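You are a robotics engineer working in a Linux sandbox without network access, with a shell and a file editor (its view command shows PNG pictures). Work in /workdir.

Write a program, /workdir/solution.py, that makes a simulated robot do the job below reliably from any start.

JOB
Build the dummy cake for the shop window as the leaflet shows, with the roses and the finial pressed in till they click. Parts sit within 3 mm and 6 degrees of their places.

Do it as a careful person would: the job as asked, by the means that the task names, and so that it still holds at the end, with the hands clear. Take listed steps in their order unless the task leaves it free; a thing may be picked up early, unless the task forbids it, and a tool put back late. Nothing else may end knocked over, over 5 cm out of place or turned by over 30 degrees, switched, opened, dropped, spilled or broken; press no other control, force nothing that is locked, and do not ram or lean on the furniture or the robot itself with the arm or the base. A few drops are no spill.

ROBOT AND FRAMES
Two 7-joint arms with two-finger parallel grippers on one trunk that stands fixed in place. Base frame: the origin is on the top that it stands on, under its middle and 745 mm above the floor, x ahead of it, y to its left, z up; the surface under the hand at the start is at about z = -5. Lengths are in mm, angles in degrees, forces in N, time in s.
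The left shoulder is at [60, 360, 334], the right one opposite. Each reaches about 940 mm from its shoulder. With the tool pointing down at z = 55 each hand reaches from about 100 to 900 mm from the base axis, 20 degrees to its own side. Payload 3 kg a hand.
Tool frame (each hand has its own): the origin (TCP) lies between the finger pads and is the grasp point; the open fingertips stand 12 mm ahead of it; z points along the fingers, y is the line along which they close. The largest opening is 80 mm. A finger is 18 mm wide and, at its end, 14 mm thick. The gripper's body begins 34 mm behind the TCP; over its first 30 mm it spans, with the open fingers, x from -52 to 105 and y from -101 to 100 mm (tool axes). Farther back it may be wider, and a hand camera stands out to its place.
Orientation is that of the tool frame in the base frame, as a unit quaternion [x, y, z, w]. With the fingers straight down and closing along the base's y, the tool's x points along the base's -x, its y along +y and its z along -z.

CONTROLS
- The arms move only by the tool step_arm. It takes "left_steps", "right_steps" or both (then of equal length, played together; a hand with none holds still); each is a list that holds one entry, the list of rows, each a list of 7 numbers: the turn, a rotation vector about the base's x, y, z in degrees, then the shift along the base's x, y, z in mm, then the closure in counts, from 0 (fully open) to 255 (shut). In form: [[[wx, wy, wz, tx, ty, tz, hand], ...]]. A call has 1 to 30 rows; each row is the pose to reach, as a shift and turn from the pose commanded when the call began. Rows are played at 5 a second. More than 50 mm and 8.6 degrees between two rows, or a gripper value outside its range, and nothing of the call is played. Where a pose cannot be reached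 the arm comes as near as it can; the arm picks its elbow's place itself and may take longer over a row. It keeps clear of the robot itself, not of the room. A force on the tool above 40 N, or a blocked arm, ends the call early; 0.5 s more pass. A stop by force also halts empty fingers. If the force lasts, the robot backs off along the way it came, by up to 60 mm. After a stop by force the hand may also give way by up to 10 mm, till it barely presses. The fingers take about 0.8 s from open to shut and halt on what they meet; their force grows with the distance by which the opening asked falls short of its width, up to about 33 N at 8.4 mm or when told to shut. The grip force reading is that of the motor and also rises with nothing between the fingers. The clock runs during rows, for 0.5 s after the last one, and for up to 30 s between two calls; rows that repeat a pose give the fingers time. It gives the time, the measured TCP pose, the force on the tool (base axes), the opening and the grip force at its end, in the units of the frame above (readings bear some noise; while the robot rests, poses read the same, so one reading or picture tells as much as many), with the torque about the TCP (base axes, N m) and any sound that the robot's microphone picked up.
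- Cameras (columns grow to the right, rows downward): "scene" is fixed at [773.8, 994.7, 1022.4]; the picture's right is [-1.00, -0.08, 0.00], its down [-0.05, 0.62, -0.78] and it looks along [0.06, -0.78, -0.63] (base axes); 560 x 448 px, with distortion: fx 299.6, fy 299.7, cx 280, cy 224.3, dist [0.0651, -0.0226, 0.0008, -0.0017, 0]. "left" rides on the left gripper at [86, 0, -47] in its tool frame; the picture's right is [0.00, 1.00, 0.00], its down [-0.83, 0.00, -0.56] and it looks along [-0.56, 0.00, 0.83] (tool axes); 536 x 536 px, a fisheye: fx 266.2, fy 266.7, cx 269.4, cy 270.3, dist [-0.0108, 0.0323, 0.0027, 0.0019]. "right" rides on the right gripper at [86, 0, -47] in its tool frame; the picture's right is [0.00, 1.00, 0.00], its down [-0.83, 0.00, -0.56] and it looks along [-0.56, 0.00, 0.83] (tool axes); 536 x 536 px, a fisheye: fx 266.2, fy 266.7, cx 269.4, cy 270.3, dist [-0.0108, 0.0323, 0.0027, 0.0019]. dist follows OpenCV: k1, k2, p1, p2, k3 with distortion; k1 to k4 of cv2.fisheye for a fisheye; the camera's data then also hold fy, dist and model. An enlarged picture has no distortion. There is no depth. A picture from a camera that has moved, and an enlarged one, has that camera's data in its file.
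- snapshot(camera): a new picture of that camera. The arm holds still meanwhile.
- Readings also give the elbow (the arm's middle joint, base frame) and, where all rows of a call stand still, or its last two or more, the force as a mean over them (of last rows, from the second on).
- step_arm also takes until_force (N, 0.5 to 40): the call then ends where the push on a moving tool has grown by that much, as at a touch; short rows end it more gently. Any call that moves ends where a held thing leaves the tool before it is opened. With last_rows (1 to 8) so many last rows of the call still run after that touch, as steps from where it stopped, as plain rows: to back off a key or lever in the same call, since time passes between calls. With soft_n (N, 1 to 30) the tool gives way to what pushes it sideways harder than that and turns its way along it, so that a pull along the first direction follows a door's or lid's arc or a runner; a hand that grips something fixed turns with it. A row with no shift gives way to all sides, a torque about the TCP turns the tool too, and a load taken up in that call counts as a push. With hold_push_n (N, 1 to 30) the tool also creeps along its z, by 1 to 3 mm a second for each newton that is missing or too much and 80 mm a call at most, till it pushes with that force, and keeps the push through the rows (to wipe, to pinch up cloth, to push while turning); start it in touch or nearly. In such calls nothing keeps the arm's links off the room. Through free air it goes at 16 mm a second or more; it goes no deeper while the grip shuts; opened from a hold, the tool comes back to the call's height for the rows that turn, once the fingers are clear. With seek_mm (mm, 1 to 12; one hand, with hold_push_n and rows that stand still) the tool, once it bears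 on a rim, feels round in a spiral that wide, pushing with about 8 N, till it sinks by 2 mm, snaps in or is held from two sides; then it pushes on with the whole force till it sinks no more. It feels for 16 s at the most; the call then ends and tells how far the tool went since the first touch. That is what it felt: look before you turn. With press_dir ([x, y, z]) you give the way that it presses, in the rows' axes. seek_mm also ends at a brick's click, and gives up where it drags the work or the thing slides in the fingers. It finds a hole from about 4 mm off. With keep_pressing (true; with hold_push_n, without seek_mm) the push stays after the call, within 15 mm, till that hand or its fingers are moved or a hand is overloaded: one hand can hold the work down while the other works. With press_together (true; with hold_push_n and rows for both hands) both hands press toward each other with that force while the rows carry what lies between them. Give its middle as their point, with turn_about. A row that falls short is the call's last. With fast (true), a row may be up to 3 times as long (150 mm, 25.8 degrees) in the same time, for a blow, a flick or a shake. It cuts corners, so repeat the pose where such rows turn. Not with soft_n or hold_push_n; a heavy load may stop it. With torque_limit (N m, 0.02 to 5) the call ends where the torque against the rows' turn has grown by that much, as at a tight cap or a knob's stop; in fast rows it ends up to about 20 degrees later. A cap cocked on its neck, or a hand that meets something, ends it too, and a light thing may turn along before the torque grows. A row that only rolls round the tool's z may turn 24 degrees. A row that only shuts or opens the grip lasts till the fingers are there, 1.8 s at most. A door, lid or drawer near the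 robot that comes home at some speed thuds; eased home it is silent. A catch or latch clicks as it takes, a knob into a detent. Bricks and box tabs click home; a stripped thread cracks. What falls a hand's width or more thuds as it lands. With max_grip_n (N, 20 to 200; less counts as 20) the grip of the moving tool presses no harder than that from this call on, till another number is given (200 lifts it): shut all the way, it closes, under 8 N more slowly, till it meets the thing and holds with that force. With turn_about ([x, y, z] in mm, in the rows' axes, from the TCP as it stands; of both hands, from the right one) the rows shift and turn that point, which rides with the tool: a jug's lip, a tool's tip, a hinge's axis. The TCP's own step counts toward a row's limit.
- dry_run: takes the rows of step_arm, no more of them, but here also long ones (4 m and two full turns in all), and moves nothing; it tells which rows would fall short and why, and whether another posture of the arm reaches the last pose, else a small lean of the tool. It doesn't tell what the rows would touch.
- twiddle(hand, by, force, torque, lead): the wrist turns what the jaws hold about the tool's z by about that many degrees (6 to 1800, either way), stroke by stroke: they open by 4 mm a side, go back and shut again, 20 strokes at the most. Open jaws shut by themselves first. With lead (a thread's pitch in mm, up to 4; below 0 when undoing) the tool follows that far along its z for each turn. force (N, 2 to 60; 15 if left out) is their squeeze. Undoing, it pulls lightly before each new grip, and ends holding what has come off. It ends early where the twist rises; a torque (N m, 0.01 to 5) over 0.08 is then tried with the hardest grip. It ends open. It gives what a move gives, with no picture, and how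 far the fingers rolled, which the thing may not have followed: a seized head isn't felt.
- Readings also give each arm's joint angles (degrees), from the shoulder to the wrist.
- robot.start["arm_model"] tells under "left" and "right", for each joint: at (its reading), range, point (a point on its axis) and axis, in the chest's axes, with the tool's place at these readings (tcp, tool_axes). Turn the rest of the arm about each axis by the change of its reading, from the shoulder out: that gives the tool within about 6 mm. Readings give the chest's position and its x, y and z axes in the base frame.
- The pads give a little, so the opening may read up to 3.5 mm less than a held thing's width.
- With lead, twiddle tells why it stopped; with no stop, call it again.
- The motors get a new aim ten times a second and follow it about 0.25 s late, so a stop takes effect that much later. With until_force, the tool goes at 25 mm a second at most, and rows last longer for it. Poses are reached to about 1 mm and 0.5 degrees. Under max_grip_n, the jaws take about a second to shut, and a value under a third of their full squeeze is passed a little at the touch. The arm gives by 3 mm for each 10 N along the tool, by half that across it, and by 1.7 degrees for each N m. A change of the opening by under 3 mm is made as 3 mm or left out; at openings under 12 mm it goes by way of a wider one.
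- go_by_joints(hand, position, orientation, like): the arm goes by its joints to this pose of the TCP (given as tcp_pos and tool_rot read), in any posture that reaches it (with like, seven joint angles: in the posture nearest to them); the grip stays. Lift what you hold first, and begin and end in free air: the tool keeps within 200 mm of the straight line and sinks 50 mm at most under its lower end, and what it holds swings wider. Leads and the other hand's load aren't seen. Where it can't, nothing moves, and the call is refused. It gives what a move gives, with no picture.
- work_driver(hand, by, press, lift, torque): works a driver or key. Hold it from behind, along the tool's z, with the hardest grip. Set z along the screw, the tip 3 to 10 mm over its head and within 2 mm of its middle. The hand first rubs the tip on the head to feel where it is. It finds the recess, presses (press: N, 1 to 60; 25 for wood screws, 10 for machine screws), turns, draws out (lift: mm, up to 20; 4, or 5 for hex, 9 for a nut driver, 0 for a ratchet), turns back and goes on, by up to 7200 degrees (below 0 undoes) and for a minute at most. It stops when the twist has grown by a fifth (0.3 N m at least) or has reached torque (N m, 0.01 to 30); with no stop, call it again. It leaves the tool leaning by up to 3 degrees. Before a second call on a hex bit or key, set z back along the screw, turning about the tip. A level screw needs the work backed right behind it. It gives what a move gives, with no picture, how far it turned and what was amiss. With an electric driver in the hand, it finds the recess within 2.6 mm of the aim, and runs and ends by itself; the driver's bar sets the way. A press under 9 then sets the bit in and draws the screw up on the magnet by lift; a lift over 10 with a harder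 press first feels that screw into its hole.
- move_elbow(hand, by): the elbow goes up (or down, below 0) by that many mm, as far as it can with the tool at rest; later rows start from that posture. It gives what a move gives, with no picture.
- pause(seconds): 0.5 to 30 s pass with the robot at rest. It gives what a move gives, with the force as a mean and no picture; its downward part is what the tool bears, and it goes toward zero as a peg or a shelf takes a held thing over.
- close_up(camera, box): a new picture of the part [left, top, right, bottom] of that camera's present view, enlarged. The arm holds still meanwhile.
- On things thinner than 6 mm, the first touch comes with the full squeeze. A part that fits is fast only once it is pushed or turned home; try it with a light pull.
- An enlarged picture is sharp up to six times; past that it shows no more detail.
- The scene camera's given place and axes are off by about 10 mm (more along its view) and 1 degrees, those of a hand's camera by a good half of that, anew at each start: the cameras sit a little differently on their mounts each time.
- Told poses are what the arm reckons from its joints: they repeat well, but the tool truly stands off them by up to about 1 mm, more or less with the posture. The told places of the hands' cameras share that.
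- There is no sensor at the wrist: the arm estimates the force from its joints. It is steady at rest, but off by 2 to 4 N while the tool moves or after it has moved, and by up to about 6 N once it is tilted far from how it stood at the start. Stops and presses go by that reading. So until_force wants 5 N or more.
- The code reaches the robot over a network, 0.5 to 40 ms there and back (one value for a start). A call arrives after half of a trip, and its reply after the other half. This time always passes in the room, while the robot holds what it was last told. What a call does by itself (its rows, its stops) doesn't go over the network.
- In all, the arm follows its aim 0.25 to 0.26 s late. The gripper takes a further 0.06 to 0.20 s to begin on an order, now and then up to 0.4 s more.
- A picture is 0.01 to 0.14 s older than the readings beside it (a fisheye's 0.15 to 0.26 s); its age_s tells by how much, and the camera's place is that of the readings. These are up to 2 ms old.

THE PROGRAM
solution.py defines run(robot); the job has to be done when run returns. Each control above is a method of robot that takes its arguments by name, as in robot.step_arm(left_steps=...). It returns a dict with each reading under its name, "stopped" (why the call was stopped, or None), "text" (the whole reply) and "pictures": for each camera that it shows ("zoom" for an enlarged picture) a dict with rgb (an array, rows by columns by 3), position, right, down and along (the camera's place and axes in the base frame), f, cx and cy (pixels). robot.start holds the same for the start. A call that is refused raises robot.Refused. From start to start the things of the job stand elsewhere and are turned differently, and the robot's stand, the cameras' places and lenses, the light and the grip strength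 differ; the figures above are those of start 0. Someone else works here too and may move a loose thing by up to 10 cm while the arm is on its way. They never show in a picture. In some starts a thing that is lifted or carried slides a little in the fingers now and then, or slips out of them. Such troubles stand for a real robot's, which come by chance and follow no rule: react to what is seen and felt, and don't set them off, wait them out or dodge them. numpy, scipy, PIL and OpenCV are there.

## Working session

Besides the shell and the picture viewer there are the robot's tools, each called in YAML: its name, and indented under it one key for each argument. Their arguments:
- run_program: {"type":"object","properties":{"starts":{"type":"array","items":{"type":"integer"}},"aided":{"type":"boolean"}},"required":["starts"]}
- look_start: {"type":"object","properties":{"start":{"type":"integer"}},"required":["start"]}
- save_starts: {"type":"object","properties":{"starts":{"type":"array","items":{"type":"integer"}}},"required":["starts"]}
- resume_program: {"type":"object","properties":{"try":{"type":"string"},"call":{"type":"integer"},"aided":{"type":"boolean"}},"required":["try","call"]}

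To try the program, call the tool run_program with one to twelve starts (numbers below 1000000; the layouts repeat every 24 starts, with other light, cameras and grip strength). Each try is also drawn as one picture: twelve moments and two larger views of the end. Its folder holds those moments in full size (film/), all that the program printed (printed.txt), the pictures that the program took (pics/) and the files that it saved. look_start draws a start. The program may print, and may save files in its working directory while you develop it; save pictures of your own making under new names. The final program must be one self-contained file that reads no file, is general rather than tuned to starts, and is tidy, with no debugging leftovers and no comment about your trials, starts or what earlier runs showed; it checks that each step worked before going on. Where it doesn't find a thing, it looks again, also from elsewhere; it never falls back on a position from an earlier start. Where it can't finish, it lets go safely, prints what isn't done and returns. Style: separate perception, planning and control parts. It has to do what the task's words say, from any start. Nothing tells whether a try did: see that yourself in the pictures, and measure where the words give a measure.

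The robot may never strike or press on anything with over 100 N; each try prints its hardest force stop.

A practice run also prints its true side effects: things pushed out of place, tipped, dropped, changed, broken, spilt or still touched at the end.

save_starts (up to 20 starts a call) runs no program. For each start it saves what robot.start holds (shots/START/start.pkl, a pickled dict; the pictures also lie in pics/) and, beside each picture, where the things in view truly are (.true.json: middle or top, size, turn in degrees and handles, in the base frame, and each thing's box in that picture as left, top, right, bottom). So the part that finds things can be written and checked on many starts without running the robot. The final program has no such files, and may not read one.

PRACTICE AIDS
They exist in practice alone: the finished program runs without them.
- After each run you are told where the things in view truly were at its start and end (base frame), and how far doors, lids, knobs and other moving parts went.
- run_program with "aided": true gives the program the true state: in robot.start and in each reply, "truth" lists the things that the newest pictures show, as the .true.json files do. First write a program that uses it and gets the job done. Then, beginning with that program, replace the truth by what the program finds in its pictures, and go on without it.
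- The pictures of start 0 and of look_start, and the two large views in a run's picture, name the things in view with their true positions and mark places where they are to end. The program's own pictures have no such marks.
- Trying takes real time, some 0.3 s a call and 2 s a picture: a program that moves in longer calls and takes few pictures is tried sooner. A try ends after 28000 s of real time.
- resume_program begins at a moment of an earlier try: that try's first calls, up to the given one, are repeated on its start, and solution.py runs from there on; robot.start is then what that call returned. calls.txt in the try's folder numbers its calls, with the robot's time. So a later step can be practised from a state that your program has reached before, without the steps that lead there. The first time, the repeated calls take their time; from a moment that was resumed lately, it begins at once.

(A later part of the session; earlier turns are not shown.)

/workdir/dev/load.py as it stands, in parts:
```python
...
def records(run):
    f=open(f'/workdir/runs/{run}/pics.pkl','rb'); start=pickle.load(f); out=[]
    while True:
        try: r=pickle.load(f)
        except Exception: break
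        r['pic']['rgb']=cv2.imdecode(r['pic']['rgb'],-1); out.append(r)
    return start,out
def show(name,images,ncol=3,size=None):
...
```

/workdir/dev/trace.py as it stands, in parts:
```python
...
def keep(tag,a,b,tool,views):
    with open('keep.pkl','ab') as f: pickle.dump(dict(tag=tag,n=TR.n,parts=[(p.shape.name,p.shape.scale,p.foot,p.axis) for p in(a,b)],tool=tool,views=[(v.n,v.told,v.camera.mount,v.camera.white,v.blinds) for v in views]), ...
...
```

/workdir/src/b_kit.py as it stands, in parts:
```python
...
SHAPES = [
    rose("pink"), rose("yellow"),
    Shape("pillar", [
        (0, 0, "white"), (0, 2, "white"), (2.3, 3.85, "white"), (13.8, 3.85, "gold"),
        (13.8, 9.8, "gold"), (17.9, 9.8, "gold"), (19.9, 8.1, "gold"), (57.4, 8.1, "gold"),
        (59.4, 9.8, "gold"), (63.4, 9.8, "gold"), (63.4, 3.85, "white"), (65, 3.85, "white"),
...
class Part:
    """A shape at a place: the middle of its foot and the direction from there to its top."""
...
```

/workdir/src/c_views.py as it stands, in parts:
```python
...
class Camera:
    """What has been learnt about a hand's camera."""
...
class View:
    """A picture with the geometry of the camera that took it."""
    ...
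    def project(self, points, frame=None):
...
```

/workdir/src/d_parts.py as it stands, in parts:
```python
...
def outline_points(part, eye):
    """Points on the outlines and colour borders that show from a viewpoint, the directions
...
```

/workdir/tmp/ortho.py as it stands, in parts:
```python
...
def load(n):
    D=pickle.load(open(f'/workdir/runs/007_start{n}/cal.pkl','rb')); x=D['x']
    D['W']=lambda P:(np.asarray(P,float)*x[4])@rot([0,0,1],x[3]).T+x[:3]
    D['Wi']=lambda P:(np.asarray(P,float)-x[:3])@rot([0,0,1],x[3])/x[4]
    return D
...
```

run_program:
  starts: [0,1,3]
  aided: true

```text
start 0: the program ran to its end; ended at 206 s after 149 calls; force stops 0; side effects: none; picture: runs/012_start0/film.png
truly, at the start (base frame, mm): middle cake tier middle [554.0, -198.0, 48.0], turned 113.0 degrees; top cake tier middle [718.0, -365.0, 42.0], turned -43.0 degrees; cake pillar middle [737.0, 259.0, 29.0], turned 84.0 degrees; cake pillar middle [490.0, 253.0, 45.0], turned 93.0 degrees; cake pillar middle [379.0, 445.0, 5.0], turned 72.0 degrees; cake pillar middle [725.0, 158.0, 17.0], turned -77.0 degrees; cake pillar middle [502.0, 468.0, 5.0], turned 109.0 degrees; cake pillar middle [749.0, 386.0, 5.0], turned 20.0 degrees; pink sugar rose middle [704.0, 249.0, 20.0], turned -44.0 degrees; pink sugar rose middle [774.0, 401.0, 4.0], turned 108.0 degrees; pink sugar rose middle [652.0, 262.0, 28.0], turned 3.0 degrees; pink sugar rose middle [445.0, 236.0, 20.0], turned -163.0 degrees; pink sugar rose middle [704.0, 362.0, 18.0], turned -162.0 degrees; pink sugar rose middle [569.0, 494.0, 6.0], turned -120.0 degrees; yellow sugar rose middle [706.0, 313.0, 20.0], turned -43.0 degrees; yellow sugar rose middle [369.0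, 307.0, 6.0], turned 5.0 degrees
truly, at the end (base frame, mm): middle cake tier middle [554.0, -198.0, 48.0], turned 113.0 degrees; top cake tier middle [718.0, -365.0, 42.0], turned -43.0 degrees; cake pillar middle [526.0, 32.0, 105.0], turned 177.0 degrees; cake pillar middle [490.0, 253.0, 45.0], turned 93.0 degrees; cake pillar middle [379.0, 445.0, 5.0], turned 72.0 degrees; cake pillar middle [725.0, 158.0, 17.0], turned -77.0 degrees; cake pillar middle [502.0, 468.0, 5.0], turned 109.0 degrees; cake pillar middle [749.0, 386.0, 5.0], turned 20.0 degrees; pink sugar rose middle [704.0, 249.0, 20.0], turned -44.0 degrees; pink sugar rose middle [774.0, 401.0, 4.0], turned 108.0 degrees; pink sugar rose middle [656.0, 84.0, 88.0], turned 170.0 degrees; pink sugar rose middle [445.0, 236.0, 20.0], turned -163.0 degrees; pink sugar rose middle [576.0, 125.0, 88.0], turned 88.0 degrees; pink sugar rose middle [569.0, 494.0, 6.0], turned -120.0 degrees; yellow sugar rose middle [706.0, 313.0, 20.0], turned -43.0 degrees; yellow sugar rose middle [369.0, 307.0, 6.0], turned 5.0 degrees
MB 247 cpu 23.577449725

start 1: the program ran to its end; ended at 203 s after 146 calls; force stops 0; side effects: none; picture: runs/012_start1/film.png
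truly, at the start (base frame, mm): middle cake tier middle [506.0, -303.0, 46.0], turned 109.0 degrees; top cake tier middle [679.0, -424.0, 41.0], turned -104.0 degrees; cake pillar middle [684.0, 89.0, 11.0], turned -88.0 degrees; cake pillar middle [671.0, 276.0, 29.0], turned 77.0 degrees; cake pillar middle [687.0, 39.0, 29.0], turned -87.0 degrees; cake pillar middle [640.0, 134.0, 19.0], turned -148.0 degrees; cake pillar middle [431.0, 274.0, 44.0], turned 92.0 degrees; cake pillar middle [329.0, 186.0, 6.0], turned 153.0 degrees; pink sugar rose middle [399.0, 132.0, 20.0], turned -44.0 degrees; pink sugar rose middle [630.0, 354.0, 7.0], turned -102.0 degrees; pink sugar rose middle [669.0, 137.0, 10.0], turned -19.0 degrees; pink sugar rose middle [551.0, 344.0, 7.0], turned -153.0 degrees; pink sugar rose middle [667.0, -172.0, 20.0], turned 157.0 degrees; pink sugar rose middle [638.0, 184.0, 20.0], turned -51.0 degrees; yellow sugar rose middle [352.0, 309.0, 12.0], turned 176.0 degrees; yellow sugar rose middle [382.0, 248.0, 20.0], turned -86.0 degrees
truly, at the end (base frame, mm): middle cake tier middle [506.0, -303.0, 46.0], turned 109.0 degrees; top cake tier middle [679.0, -424.0, 41.0], turned -104.0 degrees; cake pillar middle [684.0, 89.0, 11.0], turned -88.0 degrees; cake pillar middle [466.0, -80.0, 101.0], turned 67.0 degrees; cake pillar middle [687.0, 39.0, 29.0], turned -87.0 degrees; cake pillar middle [640.0, 134.0, 19.0], turned -148.0 degrees; cake pillar middle [431.0, 274.0, 44.0], turned 92.0 degrees; cake pillar middle [329.0, 186.0, 6.0], turned 153.0 degrees; pink sugar rose middle [399.0, 132.0, 20.0], turned -45.0 degrees; pink sugar rose middle [590.0, -33.0, 85.0], turned 38.0 degrees; pink sugar rose middle [669.0, 137.0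, 10.0], turned -19.0 degrees; pink sugar rose middle [515.0, 7.0, 86.0], turned 54.0 degrees; pink sugar rose middle [667.0, -172.0, 20.0], turned 157.0 degrees; pink sugar rose middle [638.0, 184.0, 20.0], turned -51.0 degrees; yellow sugar rose middle [352.0, 309.0, 12.0], turned 176.0 degrees; yellow sugar rose middle [382.0, 248.0, 20.0], turned -86.0 degrees
MB 250 cpu 22.725442303

start 3: the program ran to its end; ended at 204 s after 149 calls; force stops 0; side effects: none; picture: runs/012_start3/film.png
truly, at the start (base frame, mm): middle cake tier middle [542.0, -353.0, 46.0], turned -154.0 degrees; top cake tier middle [733.0, -443.0, 37.0], turned 23.0 degrees; cake pillar middle [392.0, 118.0, 5.0], turned -89.0 degrees; cake pillar middle [500.0, 107.0, 44.0], turned 89.0 degrees; cake pillar middle [501.0, 156.0, 44.0], turned 88.0 degrees; cake pillar middle [747.0, -2.0, 11.0], turned -96.0 degrees; cake pillar middle [699.0, 84.0, 18.0], turned -175.0 degrees; cake pillar middle [577.0, 292.0, 29.0], turned 111.0 degrees; pink sugar rose middle [440.0, 325.0, 7.0], turned -3.0 degrees; pink sugar rose middle [423.0, 225.0, 11.0], turned -162.0 degrees; pink sugar rose middle [688.0, 28.0, 18.0], turned -110.0 degrees; pink sugar rose middle [702.0, 269.0, 20.0], turned -50.0 degrees; pink sugar rose middle [411.0, -6.0, 5.0], turned -108.0 degrees; pink sugar rose middle [647.0, 302.0, 6.0], turned -19.0 degrees; yellow sugar rose middle [800.0, 133.0, 4.0], turned 17.0 degrees; yellow sugar rose middle [724.0, 138.0, 18.0], turned -134.0 degrees
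truly, at the end (base frame, mm): middle cake tier middle [542.0, -353.0, 46.0], turned -154.0 degrees; top cake tier middle [733.0, -443.0, 37.0], turned 23.0 degrees; cake pillar middle [392.0, 118.0, 5.0], turned -89.0 degrees; cake pillar middle [500.0, 107.0, 44.0], turned 89.0 degrees; cake pillar middle [501.0, 156.0, 44.0], turned 88.0 degrees; cake pillar middle [747.0, -2.0, 11.0], turned -96.0 degrees; cake pillar middle [700.0, 84.0, 19.0], turned -175.0 degrees; cake pillar middle [515.0, -105.0, 101.0], turned 126.0 degrees; pink sugar rose middle [440.0, 325.0, 7.0], turned -3.0 degrees; pink sugar rose middle [423.0, 225.0, 11.0], turned -162.0 degrees; pink sugar rose middle [688.0, 27.0, 18.0], turned -106.0 degrees; pink sugar rose middle [570.0, -21.0, 85.0], turned 122.0 degrees; pink sugar rose middle [411.0, -6.0, 5.0], turned -108.0 degrees; pink sugar rose middle [644.0, -66.0, 85.0], turned 76.0 degrees; yellow sugar rose middle [800.0, 133.0, 4.0], turned 17.0 degrees; yellow sugar rose middle [723.0, 138.0, 18.0], turned -138.0 degrees
MB 247 cpu 24.13717345
```

```bash
cd /workdir && sed -n '/# kit/,$p' runs/012_start0/trace.txt | grep -v ' pic ' | cut -c1-210 | head -48; for i in 1 3; do echo; grep -E '# (take|held|placed|SET)|click' runs/012_start$i/trace.txt | sed 's/ q \[[^]]*\]//' | cut -c1-170; done
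```

```text
   # kit [579.76  35.06  84.2 ] 3.012289493937754 1.0032641726809963 18 []
58 77.0 l sweep<go<take<fetch<plant  [651.3, 261.2, 117.6] F [-0.3, 1.0, 1.1] w 79.9 q [4, 26, 6, 117, -11, 37, -86] 
   # take pink rose [651.25 262.34  27.22] [-0.02 -0.06  1.  ] cost 0.9 (array([ 1.02, -0.52,  0.32]), np.float64(9.0), np.float64(0.74))
60 78.6 l fingers<take<fetch<plant  [651.3, 261.2, 117.6] F [-0.3, 1.0, 1.2] w 31.2 q [4, 26, 6, 117, -11, 37, -86] 
61 80.1 l line<take<fetch<plant  [652.1, 260.9, 77.5] F [-0.3, 1.4, 2.0] w 31.2 q [4, 31, 6, 116, -12, 34, -86] 
62 83.4 l feel<take<fetch<plant {'until_force': 8} [651.5, 260.8, 42.4] F [-0.4, -0.3, 3.1] w 31.2 q [5, 36, 5, 115, -14, 30, -84] 
63 84.5 l fingers<take<fetch<plant  [651.6, 260.8, 42.4] F [-0.4, -0.4, 3.3] w 21.0 q [5, 36, 5, 115, -14, 30, -84] 
64 86.9 l line<take<fetch<plant  [652.5, 260.7, 118.1] F [0.4, 0.4, 1.3] w 21.0 q [3, 26, 7, 116, -12, 37, -86] 
   # held 0.83 foot [651.87 261.22  86.55] moved [-1.53 -1.46 -0.32] axis [0. 0. 1.] 4.1
66 92.6 l sweep<go<plant  [654.9, 84.6, 146.9] F [0.4, 1.2, 2.2] w 21.0 q [38, 32, -16, 102, 17, 48, 77] 
67 93.7 l restore<go<plant  [655.3, 84.5, 147.3] F [0.5, 0.9, 1.1] w 21.0 q [24, 31, 0, 102, 6, 47, 83] 
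68 94.8 l line<plant  [654.6, 84.7, 125.4] F [0.2, 0.9, 1.7] w 21.0 q [24, 33, 0, 103, 6, 44, 83] 
69 99.6 r sweep<go<plant  [770.4, -221.2, 188.1] F [-0.2, 1.2, 2.5] w 79.9 q [-3, 42, 16, 80, -1, 61, -101] 
70 100.8 r restore<go<plant  [770.3, -221.0, 188.2] F [0.3, -0.8, 1.6] w 79.9 q [8, 41, 1, 80, 10, 62, -107] 
   # anchor [-0.27  0.1  -0.03]
   # anchor [-0.06  0.03  0.17]
   # held 0.85 foot [654.06  84.88  94.46] moved [-0.83  0.28  0.61] axis [0. 0. 1.] 0.2
73 102.5 l line<plant  [656.4, 84.4, 118.5] F [0.9, 1.6, 1.4] w 21.0 q [24, 34, 0, 102, 6, 44, 83] 
   # anchor [-0.14  0.39  0.27]
   # anchor [-0.05 -0.22 -0.61]
   # held 0.86 foot [655.94  83.7   87.81] moved [-0.01 -0.28  0.25] axis [0.01 0.01 1.  ] 0.6
76 103.8 l line<plant  [655.3, 85.0, 118.7] F [0.4, 1.6, 0.8] w 21.0 q [25, 34, -1, 103, 6, 44, 84] 
   # home [655.72  84.6  102.15] tilt 3.0
77 107.1 l feel<plant {'until_force': 7} [656.1, 84.1, 103.6] F [-0.2, 0.6, 1.4] w 21.0 q [25, 36, -1, 102, 5, 42, 84] ["stopped in row 14 (left hand): the force on the tool changed by as much as was asked; the
   # short by [ 0.38 -0.5   1.45] [-0.2  0.6  1.4]
78 108.0 l plant  [656.3, 84.0, 103.5] F [-1.2, 1.1, 4.7] w 21.0 q [25, 36, -1, 102, 5, 42, 84] 
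   # short by [ 0.58 -0.6   1.35] [-1.2  1.1  4.7]
79 109.0 l plant  [656.4, 83.9, 103.4] F [-2.6, 1.6, 6.9] w 21.0 q [25, 36, -1, 102, 5, 42, 84] 
   # short by [ 0.68 -0.7   1.25] [-2.6  1.6  6.9]
80 109.9 l plant  [656.2, 83.8, 103.4] F [-1.0, 1.6, 8.1] w 21.0 q [25, 36, -1, 102, 5, 42, 84] 
   # short by [ 0.48 -0.8   1.25] [-1.   1.6  8.1]
81 110.8 l plant  [655.7, 84.0, 102.5] F [-5.4, 3.2, 11.5] w 21.0 q [25, 36, -1, 102, 5, 42, 84] ['heard: snap']
   # short by [-0.02 -0.6   0.35] [-5.4  3.2 11.5]
82 111.7 l plant  [655.8, 84.0, 102.5] F [-6.1, 3.3, 13.3] w 21.0 q [25, 36, -1, 102, 5, 42, 84] 
   # short by [ 0.08 -0.6   0.35] [-6.1  3.3 13.3]
83 112.6 l plant  [655.8, 84.0, 102.5] F [-7.9, 4.1, 17.2] w 21.0 q [25, 36, -1, 102, 5, 42, 84] 
   # short by [ 0.08 -0.6   0.35] [-7.9  4.1 17.2]
84 113.5 l plant  [655.9, 83.9, 102.5] F [-9.5, 4.8, 19.5] w 21.0 q [25, 36, -1, 102, 5, 42, 84] 
   # short by [ 0.18 -0.7   0.35] [-9.5  4.8 19.5]
85 114.4 l plant  [656.0, 84.0, 102.3] F [-10.9, 5.6, 23.0] w 21.0 q [25, 36, -1, 102, 5, 42, 84] 
   # short by [ 0.28 -0.6   0.15] [-10.9   5.6  23. ]
86 116.0 l fingers<plant  [655.7, 84.3, 102.2] F [-0.2, 0.4, 0.8] w 30.9 q [25, 36, -1, 102, 5, 42, 84] 
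87 118.1 l line<plant  [655.6, 84.4, 136.7] F [1.2, 0.1, 0.8] w 30.9 q [25, 32, -1, 102, 5, 46, 84] 
88 119.6 l fingers<plant  [655.6, 84.4, 136.6] F [1.2, 0.1, 0.8] w 79.8 q [25, 32, -1, 102, 5, 46, 84] 
   # anchor [2.48 0.71 1.35]
   # anchor [-0.03  0.5   1.55]
   # placed 0.51 [1.72 8.01 3.89] [-0.06 -0.44  0.89]
91 125.4 l sweep<go<stand_by<plant  [726.7, 326.1, 271.6] F [-0.2, 0.3, 0.4] w 79.8 q [-15, 25, 22, 96, -13, 61, -106] 

   # take pink rose [629.85 353.94   5.96] [0.22 0.98 0.04] cost 3.9 (array([-0.58, -0.23,  1.06]), np.float64(1.0), np.float64(0.83))
   # held 0.92 foot [625.22 338.57  81.52] moved [-0.46 -0.17  1.59] axis [ 0.21  0.98 -0.04] 3.6
   # held 0.87 foot [588.97 -31.5   91.51] moved [-0.42  0.97  0.56] axis [0.04 0.03 1.  ] 2.8
   # held 0.89 foot [589.97 -32.92  84.79] moved [ 0.07  0.2  -0.1 ] axis [0.   0.01 1.  ] 0.3
   # placed 0.51 [5.26 7.98 0.8 ] [-0.18 -0.37  0.91]
   # take pink rose [550.65 344.89   5.9 ] [0.91 0.4  0.12] cost 3.7 (array([-0.43, -0.43,  0.08]), np.float64(10.0), np.float64(0.84))
   # held 0.97 foot [536.5  337.07  82.63] moved [ 0.08 -0.19  3.36] axis [0.9  0.43 0.01] 6.9
   # held 0.9 foot [513.88   8.59  91.38] moved [-0.09  1.24  0.13] axis [0.01 0.01 1.  ] 1.1
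   # held 0.69 foot [514.43   5.01  85.9 ] moved [-0.27 -2.36  0.58] axis [0.01 0.05 1.  ] 2.3
   # placed 0.46 [-3.48 -0.87  0.06] [ 0.21 -0.01  0.98]
   # take pillar [670.21 276.75  29.59] [-0.   -0.03  1.  ] cost 1.3 (array([ 0.26, -2.44, -1.47]), np.float64(5.0), np.float64(0.86))
   # held 0.89 foot [670.72 275.71  71.08] moved [-0.27 -1.75 -1.89] axis [ 0.01 -0.01  1.  ] 1.2
   # held 1.0 foot [466.15 -77.66  92.46] moved [0.29 1.73 1.06] axis [-0.01 -0.    1.  ] 0.3
   # held 0.9 foot [465.34 -80.35  85.48] moved [-0.07 -0.44 -0.07] axis [0.   0.01 1.  ] 0.3
   # placed 0.51 [0.38 0.31 2.02] [ 0.   -0.03  1.  ]

   # take pink rose [647.04 302.15   5.88] [0.31 0.94 0.1 ] cost 3.2 (array([ 0.44, -0.36, -0.32]), np.float64(3.0), np.float64(0.89))
   # held 0.92 foot [642.55 286.52  82.14] moved [ 0.49 -0.24  2.48] axis [ 0.32  0.95 -0.02] 7.2
   # held 0.85 foot [643.02 -66.25  91.9 ] moved [-0.16 -0.37  0.74] axis [0.02 0.03 1.  ] 2.6
   # held 0.84 foot [642.71 -66.47  84.6 ] moved [-0.15 -0.11 -0.38] axis [-0.01 -0.    1.  ] 0.6
   # placed 0.55 [-3.24  0.04  0.37] [ 0.23 -0.07  0.97]
   # take pink rose [702.16 268.88  19.34] [ 0.75  0.66 -0.01] cost 3.5 (array([-0.1 , -0.84, -0.72]), np.float64(4.0), np.float64(0.85))
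   # held 0.91 foot [688.87 254.77  93.42] moved [-0.31  1.32  0.13] axis [0.76 0.66 0.01] 1.0
   # held 0.86 foot [570.24 -19.81  92.12] moved [-0.1   0.66  0.8 ] axis [0.   0.02 1.  ] 1.4
   # held 0.9 foot [570.5  -20.5   84.87] moved [ 0.31  0.23 -0.39] axis [-0.  0.  1.] 0.1
   # placed 0.45 [-0.56  3.2  -0.75] [ 0.09 -0.12  0.99]
   # take pillar [576.89 291.98  28.63] [ 0.01 -0.01  1.  ] cost 1.3 (array([-0.46, -1.51, -1.73]), np.float64(1.0), np.float64(0.74))
   # held 0.96 foot [575.53 291.9   68.66] moved [ 0.15 -1.43 -1.42] axis [-0. -0.  1.] 0.4
   # held 0.85 foot [ 514.25 -103.95   92.17] moved [-1.31  0.93  1.21] axis [-0.   -0.01  1.  ] 0.7
   # held 0.82 foot [ 516.06 -104.82   85.54] moved [1.01 0.03 0.26] axis [-0. -0.  1.] 0.3
   # placed 0.47 [-2.05 -1.62  2.69] [ 0.   -0.03  1.  ]
```

```bash
cd /workdir && cat >> dev/load.py <<'EOF'
def kept(run):
    s,R=records(run); pics={r['n']:r for r in R}; f=open(f'/workdir/runs/{run}/keep.pkl','rb'); out=[]; shapes={}
    while True:
        try: k=pickle.load(f)
        except EOFError: break
        sc=k['parts'][0][1]
        if not shapes: shapes={q.name:replace(q,scale=sc) for q in SHAPES}
        k['parts']=[Part(shapes[n],a,b) for n,_,a,b in k['parts']]; V=[]
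        for n,told,mount,white,blinds in k['views']:
            v=View(pics[n]['pic'],Camera(mount,white),blinds); v.raw=v.told; v.told=told; v.truth=pics[n]['truth']; v.n=n; V.append(v)
        k['views']=V; out.append(k)
    return out
def dots(v,p,im=None,c=(0,0,255)):
    im=v.rgb.copy() if im is None else im
    for x,y in v.project(outline_points(p,v.position)[0]): cv2.circle(im,(int(round(x)),int(round(y))),1,c,-1)
    return im
EOF
cat > tmp/k.py <<'EOF'
exec(open('/workdir/dev/load.py').read())
K=kept(sys.argv[1]); print([(i,k['tag'][0],k['n']) for i,k in enumerate(K)][:0],K[0]['views'][0].size)
sel=[k for k in K if str(k['n']) in sys.argv[2:]] if int(sys.argv[2])>40 else [K[int(i)] for i in sys.argv[2:]]
ims=[dots(v,k['parts'][1]) for k in sel for v in k['views']]
show('a',ims,min(4,len(ims)),320)
EOF
python3 tmp/k.py 012_start1 4 5 6 7 8 10 11
```

```text
[] [536 536]
```

View /workdir/tmp/a.png

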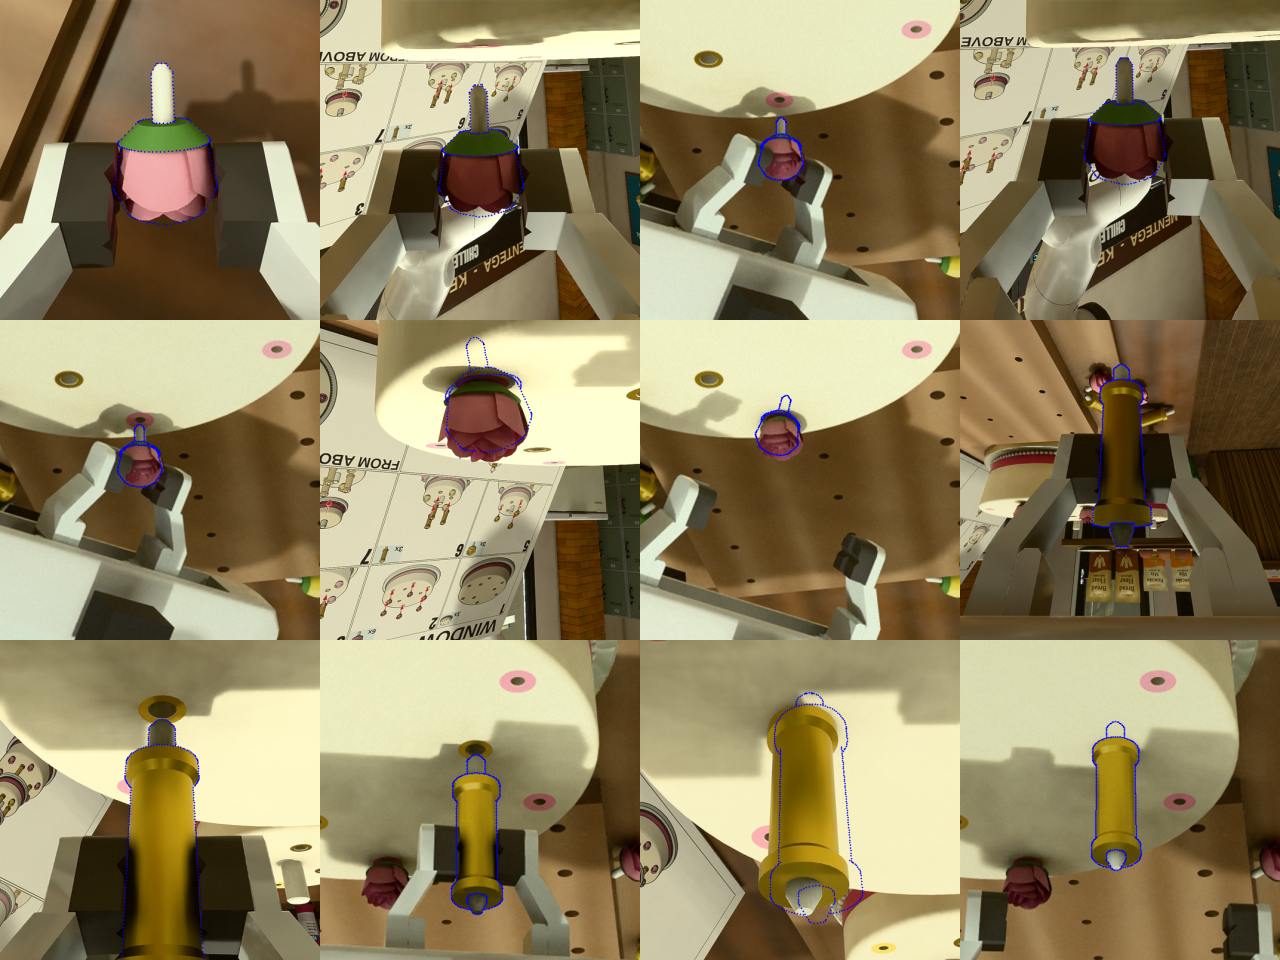

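```bash
cd /workdir && grep -h -A3 'home' runs/012_start*/trace.txt | grep -E 'short' | cut -c1-80; grep -h heard runs/012_start*/trace.txt | sed 's/.* F /F /; s/ q \[[^]]*\]//' | cut -c1-200; grep -h anchor runs/012_start[13]/trace.txt | tr -d '\n' | sed 's/ *# anchor//g; s/  */ /g'; echo; grep -h stopped runs/012_start0/calls.txt | head -1 | cut -c1-600; python3 - <<'EOF'
exec(open('/workdir/dev/load.py').read())
s,R=records('012_start0'); print(R[-1]['truth'][0]); print([ (t['name'],t['centre'],t['tilt']) for t in R[-1]['truth']])
EOF
```

```text
   # short by [ 0.38 -0.5   1.45] [-0.2  0.6  1.4]
   # short by [0.39 0.06 1.78] [ 0.8 -0.1  3.1]
   # short by [ 0.46 -0.08  0.02] [0.4 0.4 2.9]
   # short by [0.3  0.21 0.29] [-1.3  0.7  0.6]
   # short by [ 0.12  0.32 12.01] [-0.8  0.5  3.9]
   # short by [ 0.21  0.27 -0.35] [-1.1  0.4  3.2]
   # short by [ 0.24 -0.26  1.1 ] [-0.5  2.   0. ]
   # short by [0.34 0.11 0.93] [-0.4 -0.9  1. ]
   # short by [-0.13  0.04 -0.25] [-1.  -0.6  2.5]
F [-5.4, 3.2, 11.5] w 21.0 ['heard: snap']
F [-2.1, 1.2, 14.3] w 21.0 ['heard: snap']
F [-1.3, 0.7, 0.6] w 20.0 ['heard: snap', "stopped in row 14 (left hand): the force on the tool changed by as much as was asked; the commanded pose now lies on the row's line, as far along as t"]
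F [-6.2, 4.7, 10.2] w 19.8 ['heard: snap']
F [-3.7, 0.5, 10.3] w 20.2 ['heard: snap']
 [-0.38 0.31 0.53] [-1. 0.35 -0.02] [-0.48 0.54 0.26] [-0.89 0.51 0.27] [-1.48 0.68 1.96] [0.48 0.86 1.44] [-0.58 0.55 0.35] [-1.26 0.43 0.3 ] [ 0.18 -0.19 0.19] [-1.06 0.4 0.32] [-0.77 -0.22 1.98] [-0.89 0.81 0.95] [-0.24 -0.04 0.11] [-1.06 0.33 0.34] [-0.25 -0.14 0.25] [-0.84 0.32 0.36] [-2.6 -0.81 1.29] [-0.37 0.98 1.4 ] [-0.22 0.04 0.53] [-0.1 0.21 0.16] [-0.25 0.1 0.4 ] [0.03 0.4 0.51] [ 0.16 -1.13 2.78] [1.37 0.51 1.8 ] [-0.54 -0.04 0.55] [-0.29 0.37 0.31] [-0.35 -0.03 0.58] [-0.17 0.33 0.33] [ 0.77 -1. 3.26] [-0.33 1.12 1.29] [-0.79 -0.5 0.52] [-0.16 0.34 0.47] [-0.03 -0.27 0.4 ] [-0.31 0.24 0.28] [-2.63 0.39 -0.87] [-1.45 1. 1.17]
{'name': 'middle cake tier', 'centre': [554.0, -198.0, 48.0], 'size': [153.0, 153.0, 78.0], 'yaw': 113.0, 'tilt': 0, 'foot_top_z': [9.0, 86.0]}
[('middle cake tier', [554.0, -198.0, 48.0], 0), ('top cake tier', [718.0, -365.0, 42.0], 0), ('cake pillar', [526.0, 32.0, 105.0], 0), ('cake pillar', [490.0, 253.0, 45.0], 0), ('cake pillar', [379.0, 445.0, 5.0], 90), ('cake pillar', [725.0, 158.0, 17.0], 87), ('cake pillar', [502.0, 468.0, 5.0], 90), ('cake pillar', [749.0, 386.0, 5.0], 90), ('pink sugar rose', [704.0, 249.0, 20.0], 90), ('pink sugar rose', [774.0, 401.0, 4.0], 61), ('pink sugar rose', [656.0, 84.0, 88.0], 0), ('pink sugar rose', [445.0, 236.0, 20.0], 90), ('pink sugar rose', [576.0, 125.0, 88.0], 0), ('pink sugar rose', [569.0, 494.0, 6.0], 90), ('yellow sugar rose', [706.0, 313.0, 20.0], 90), ('yellow sugar rose', [369.0, 307.0, 6.0], 90)]
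```

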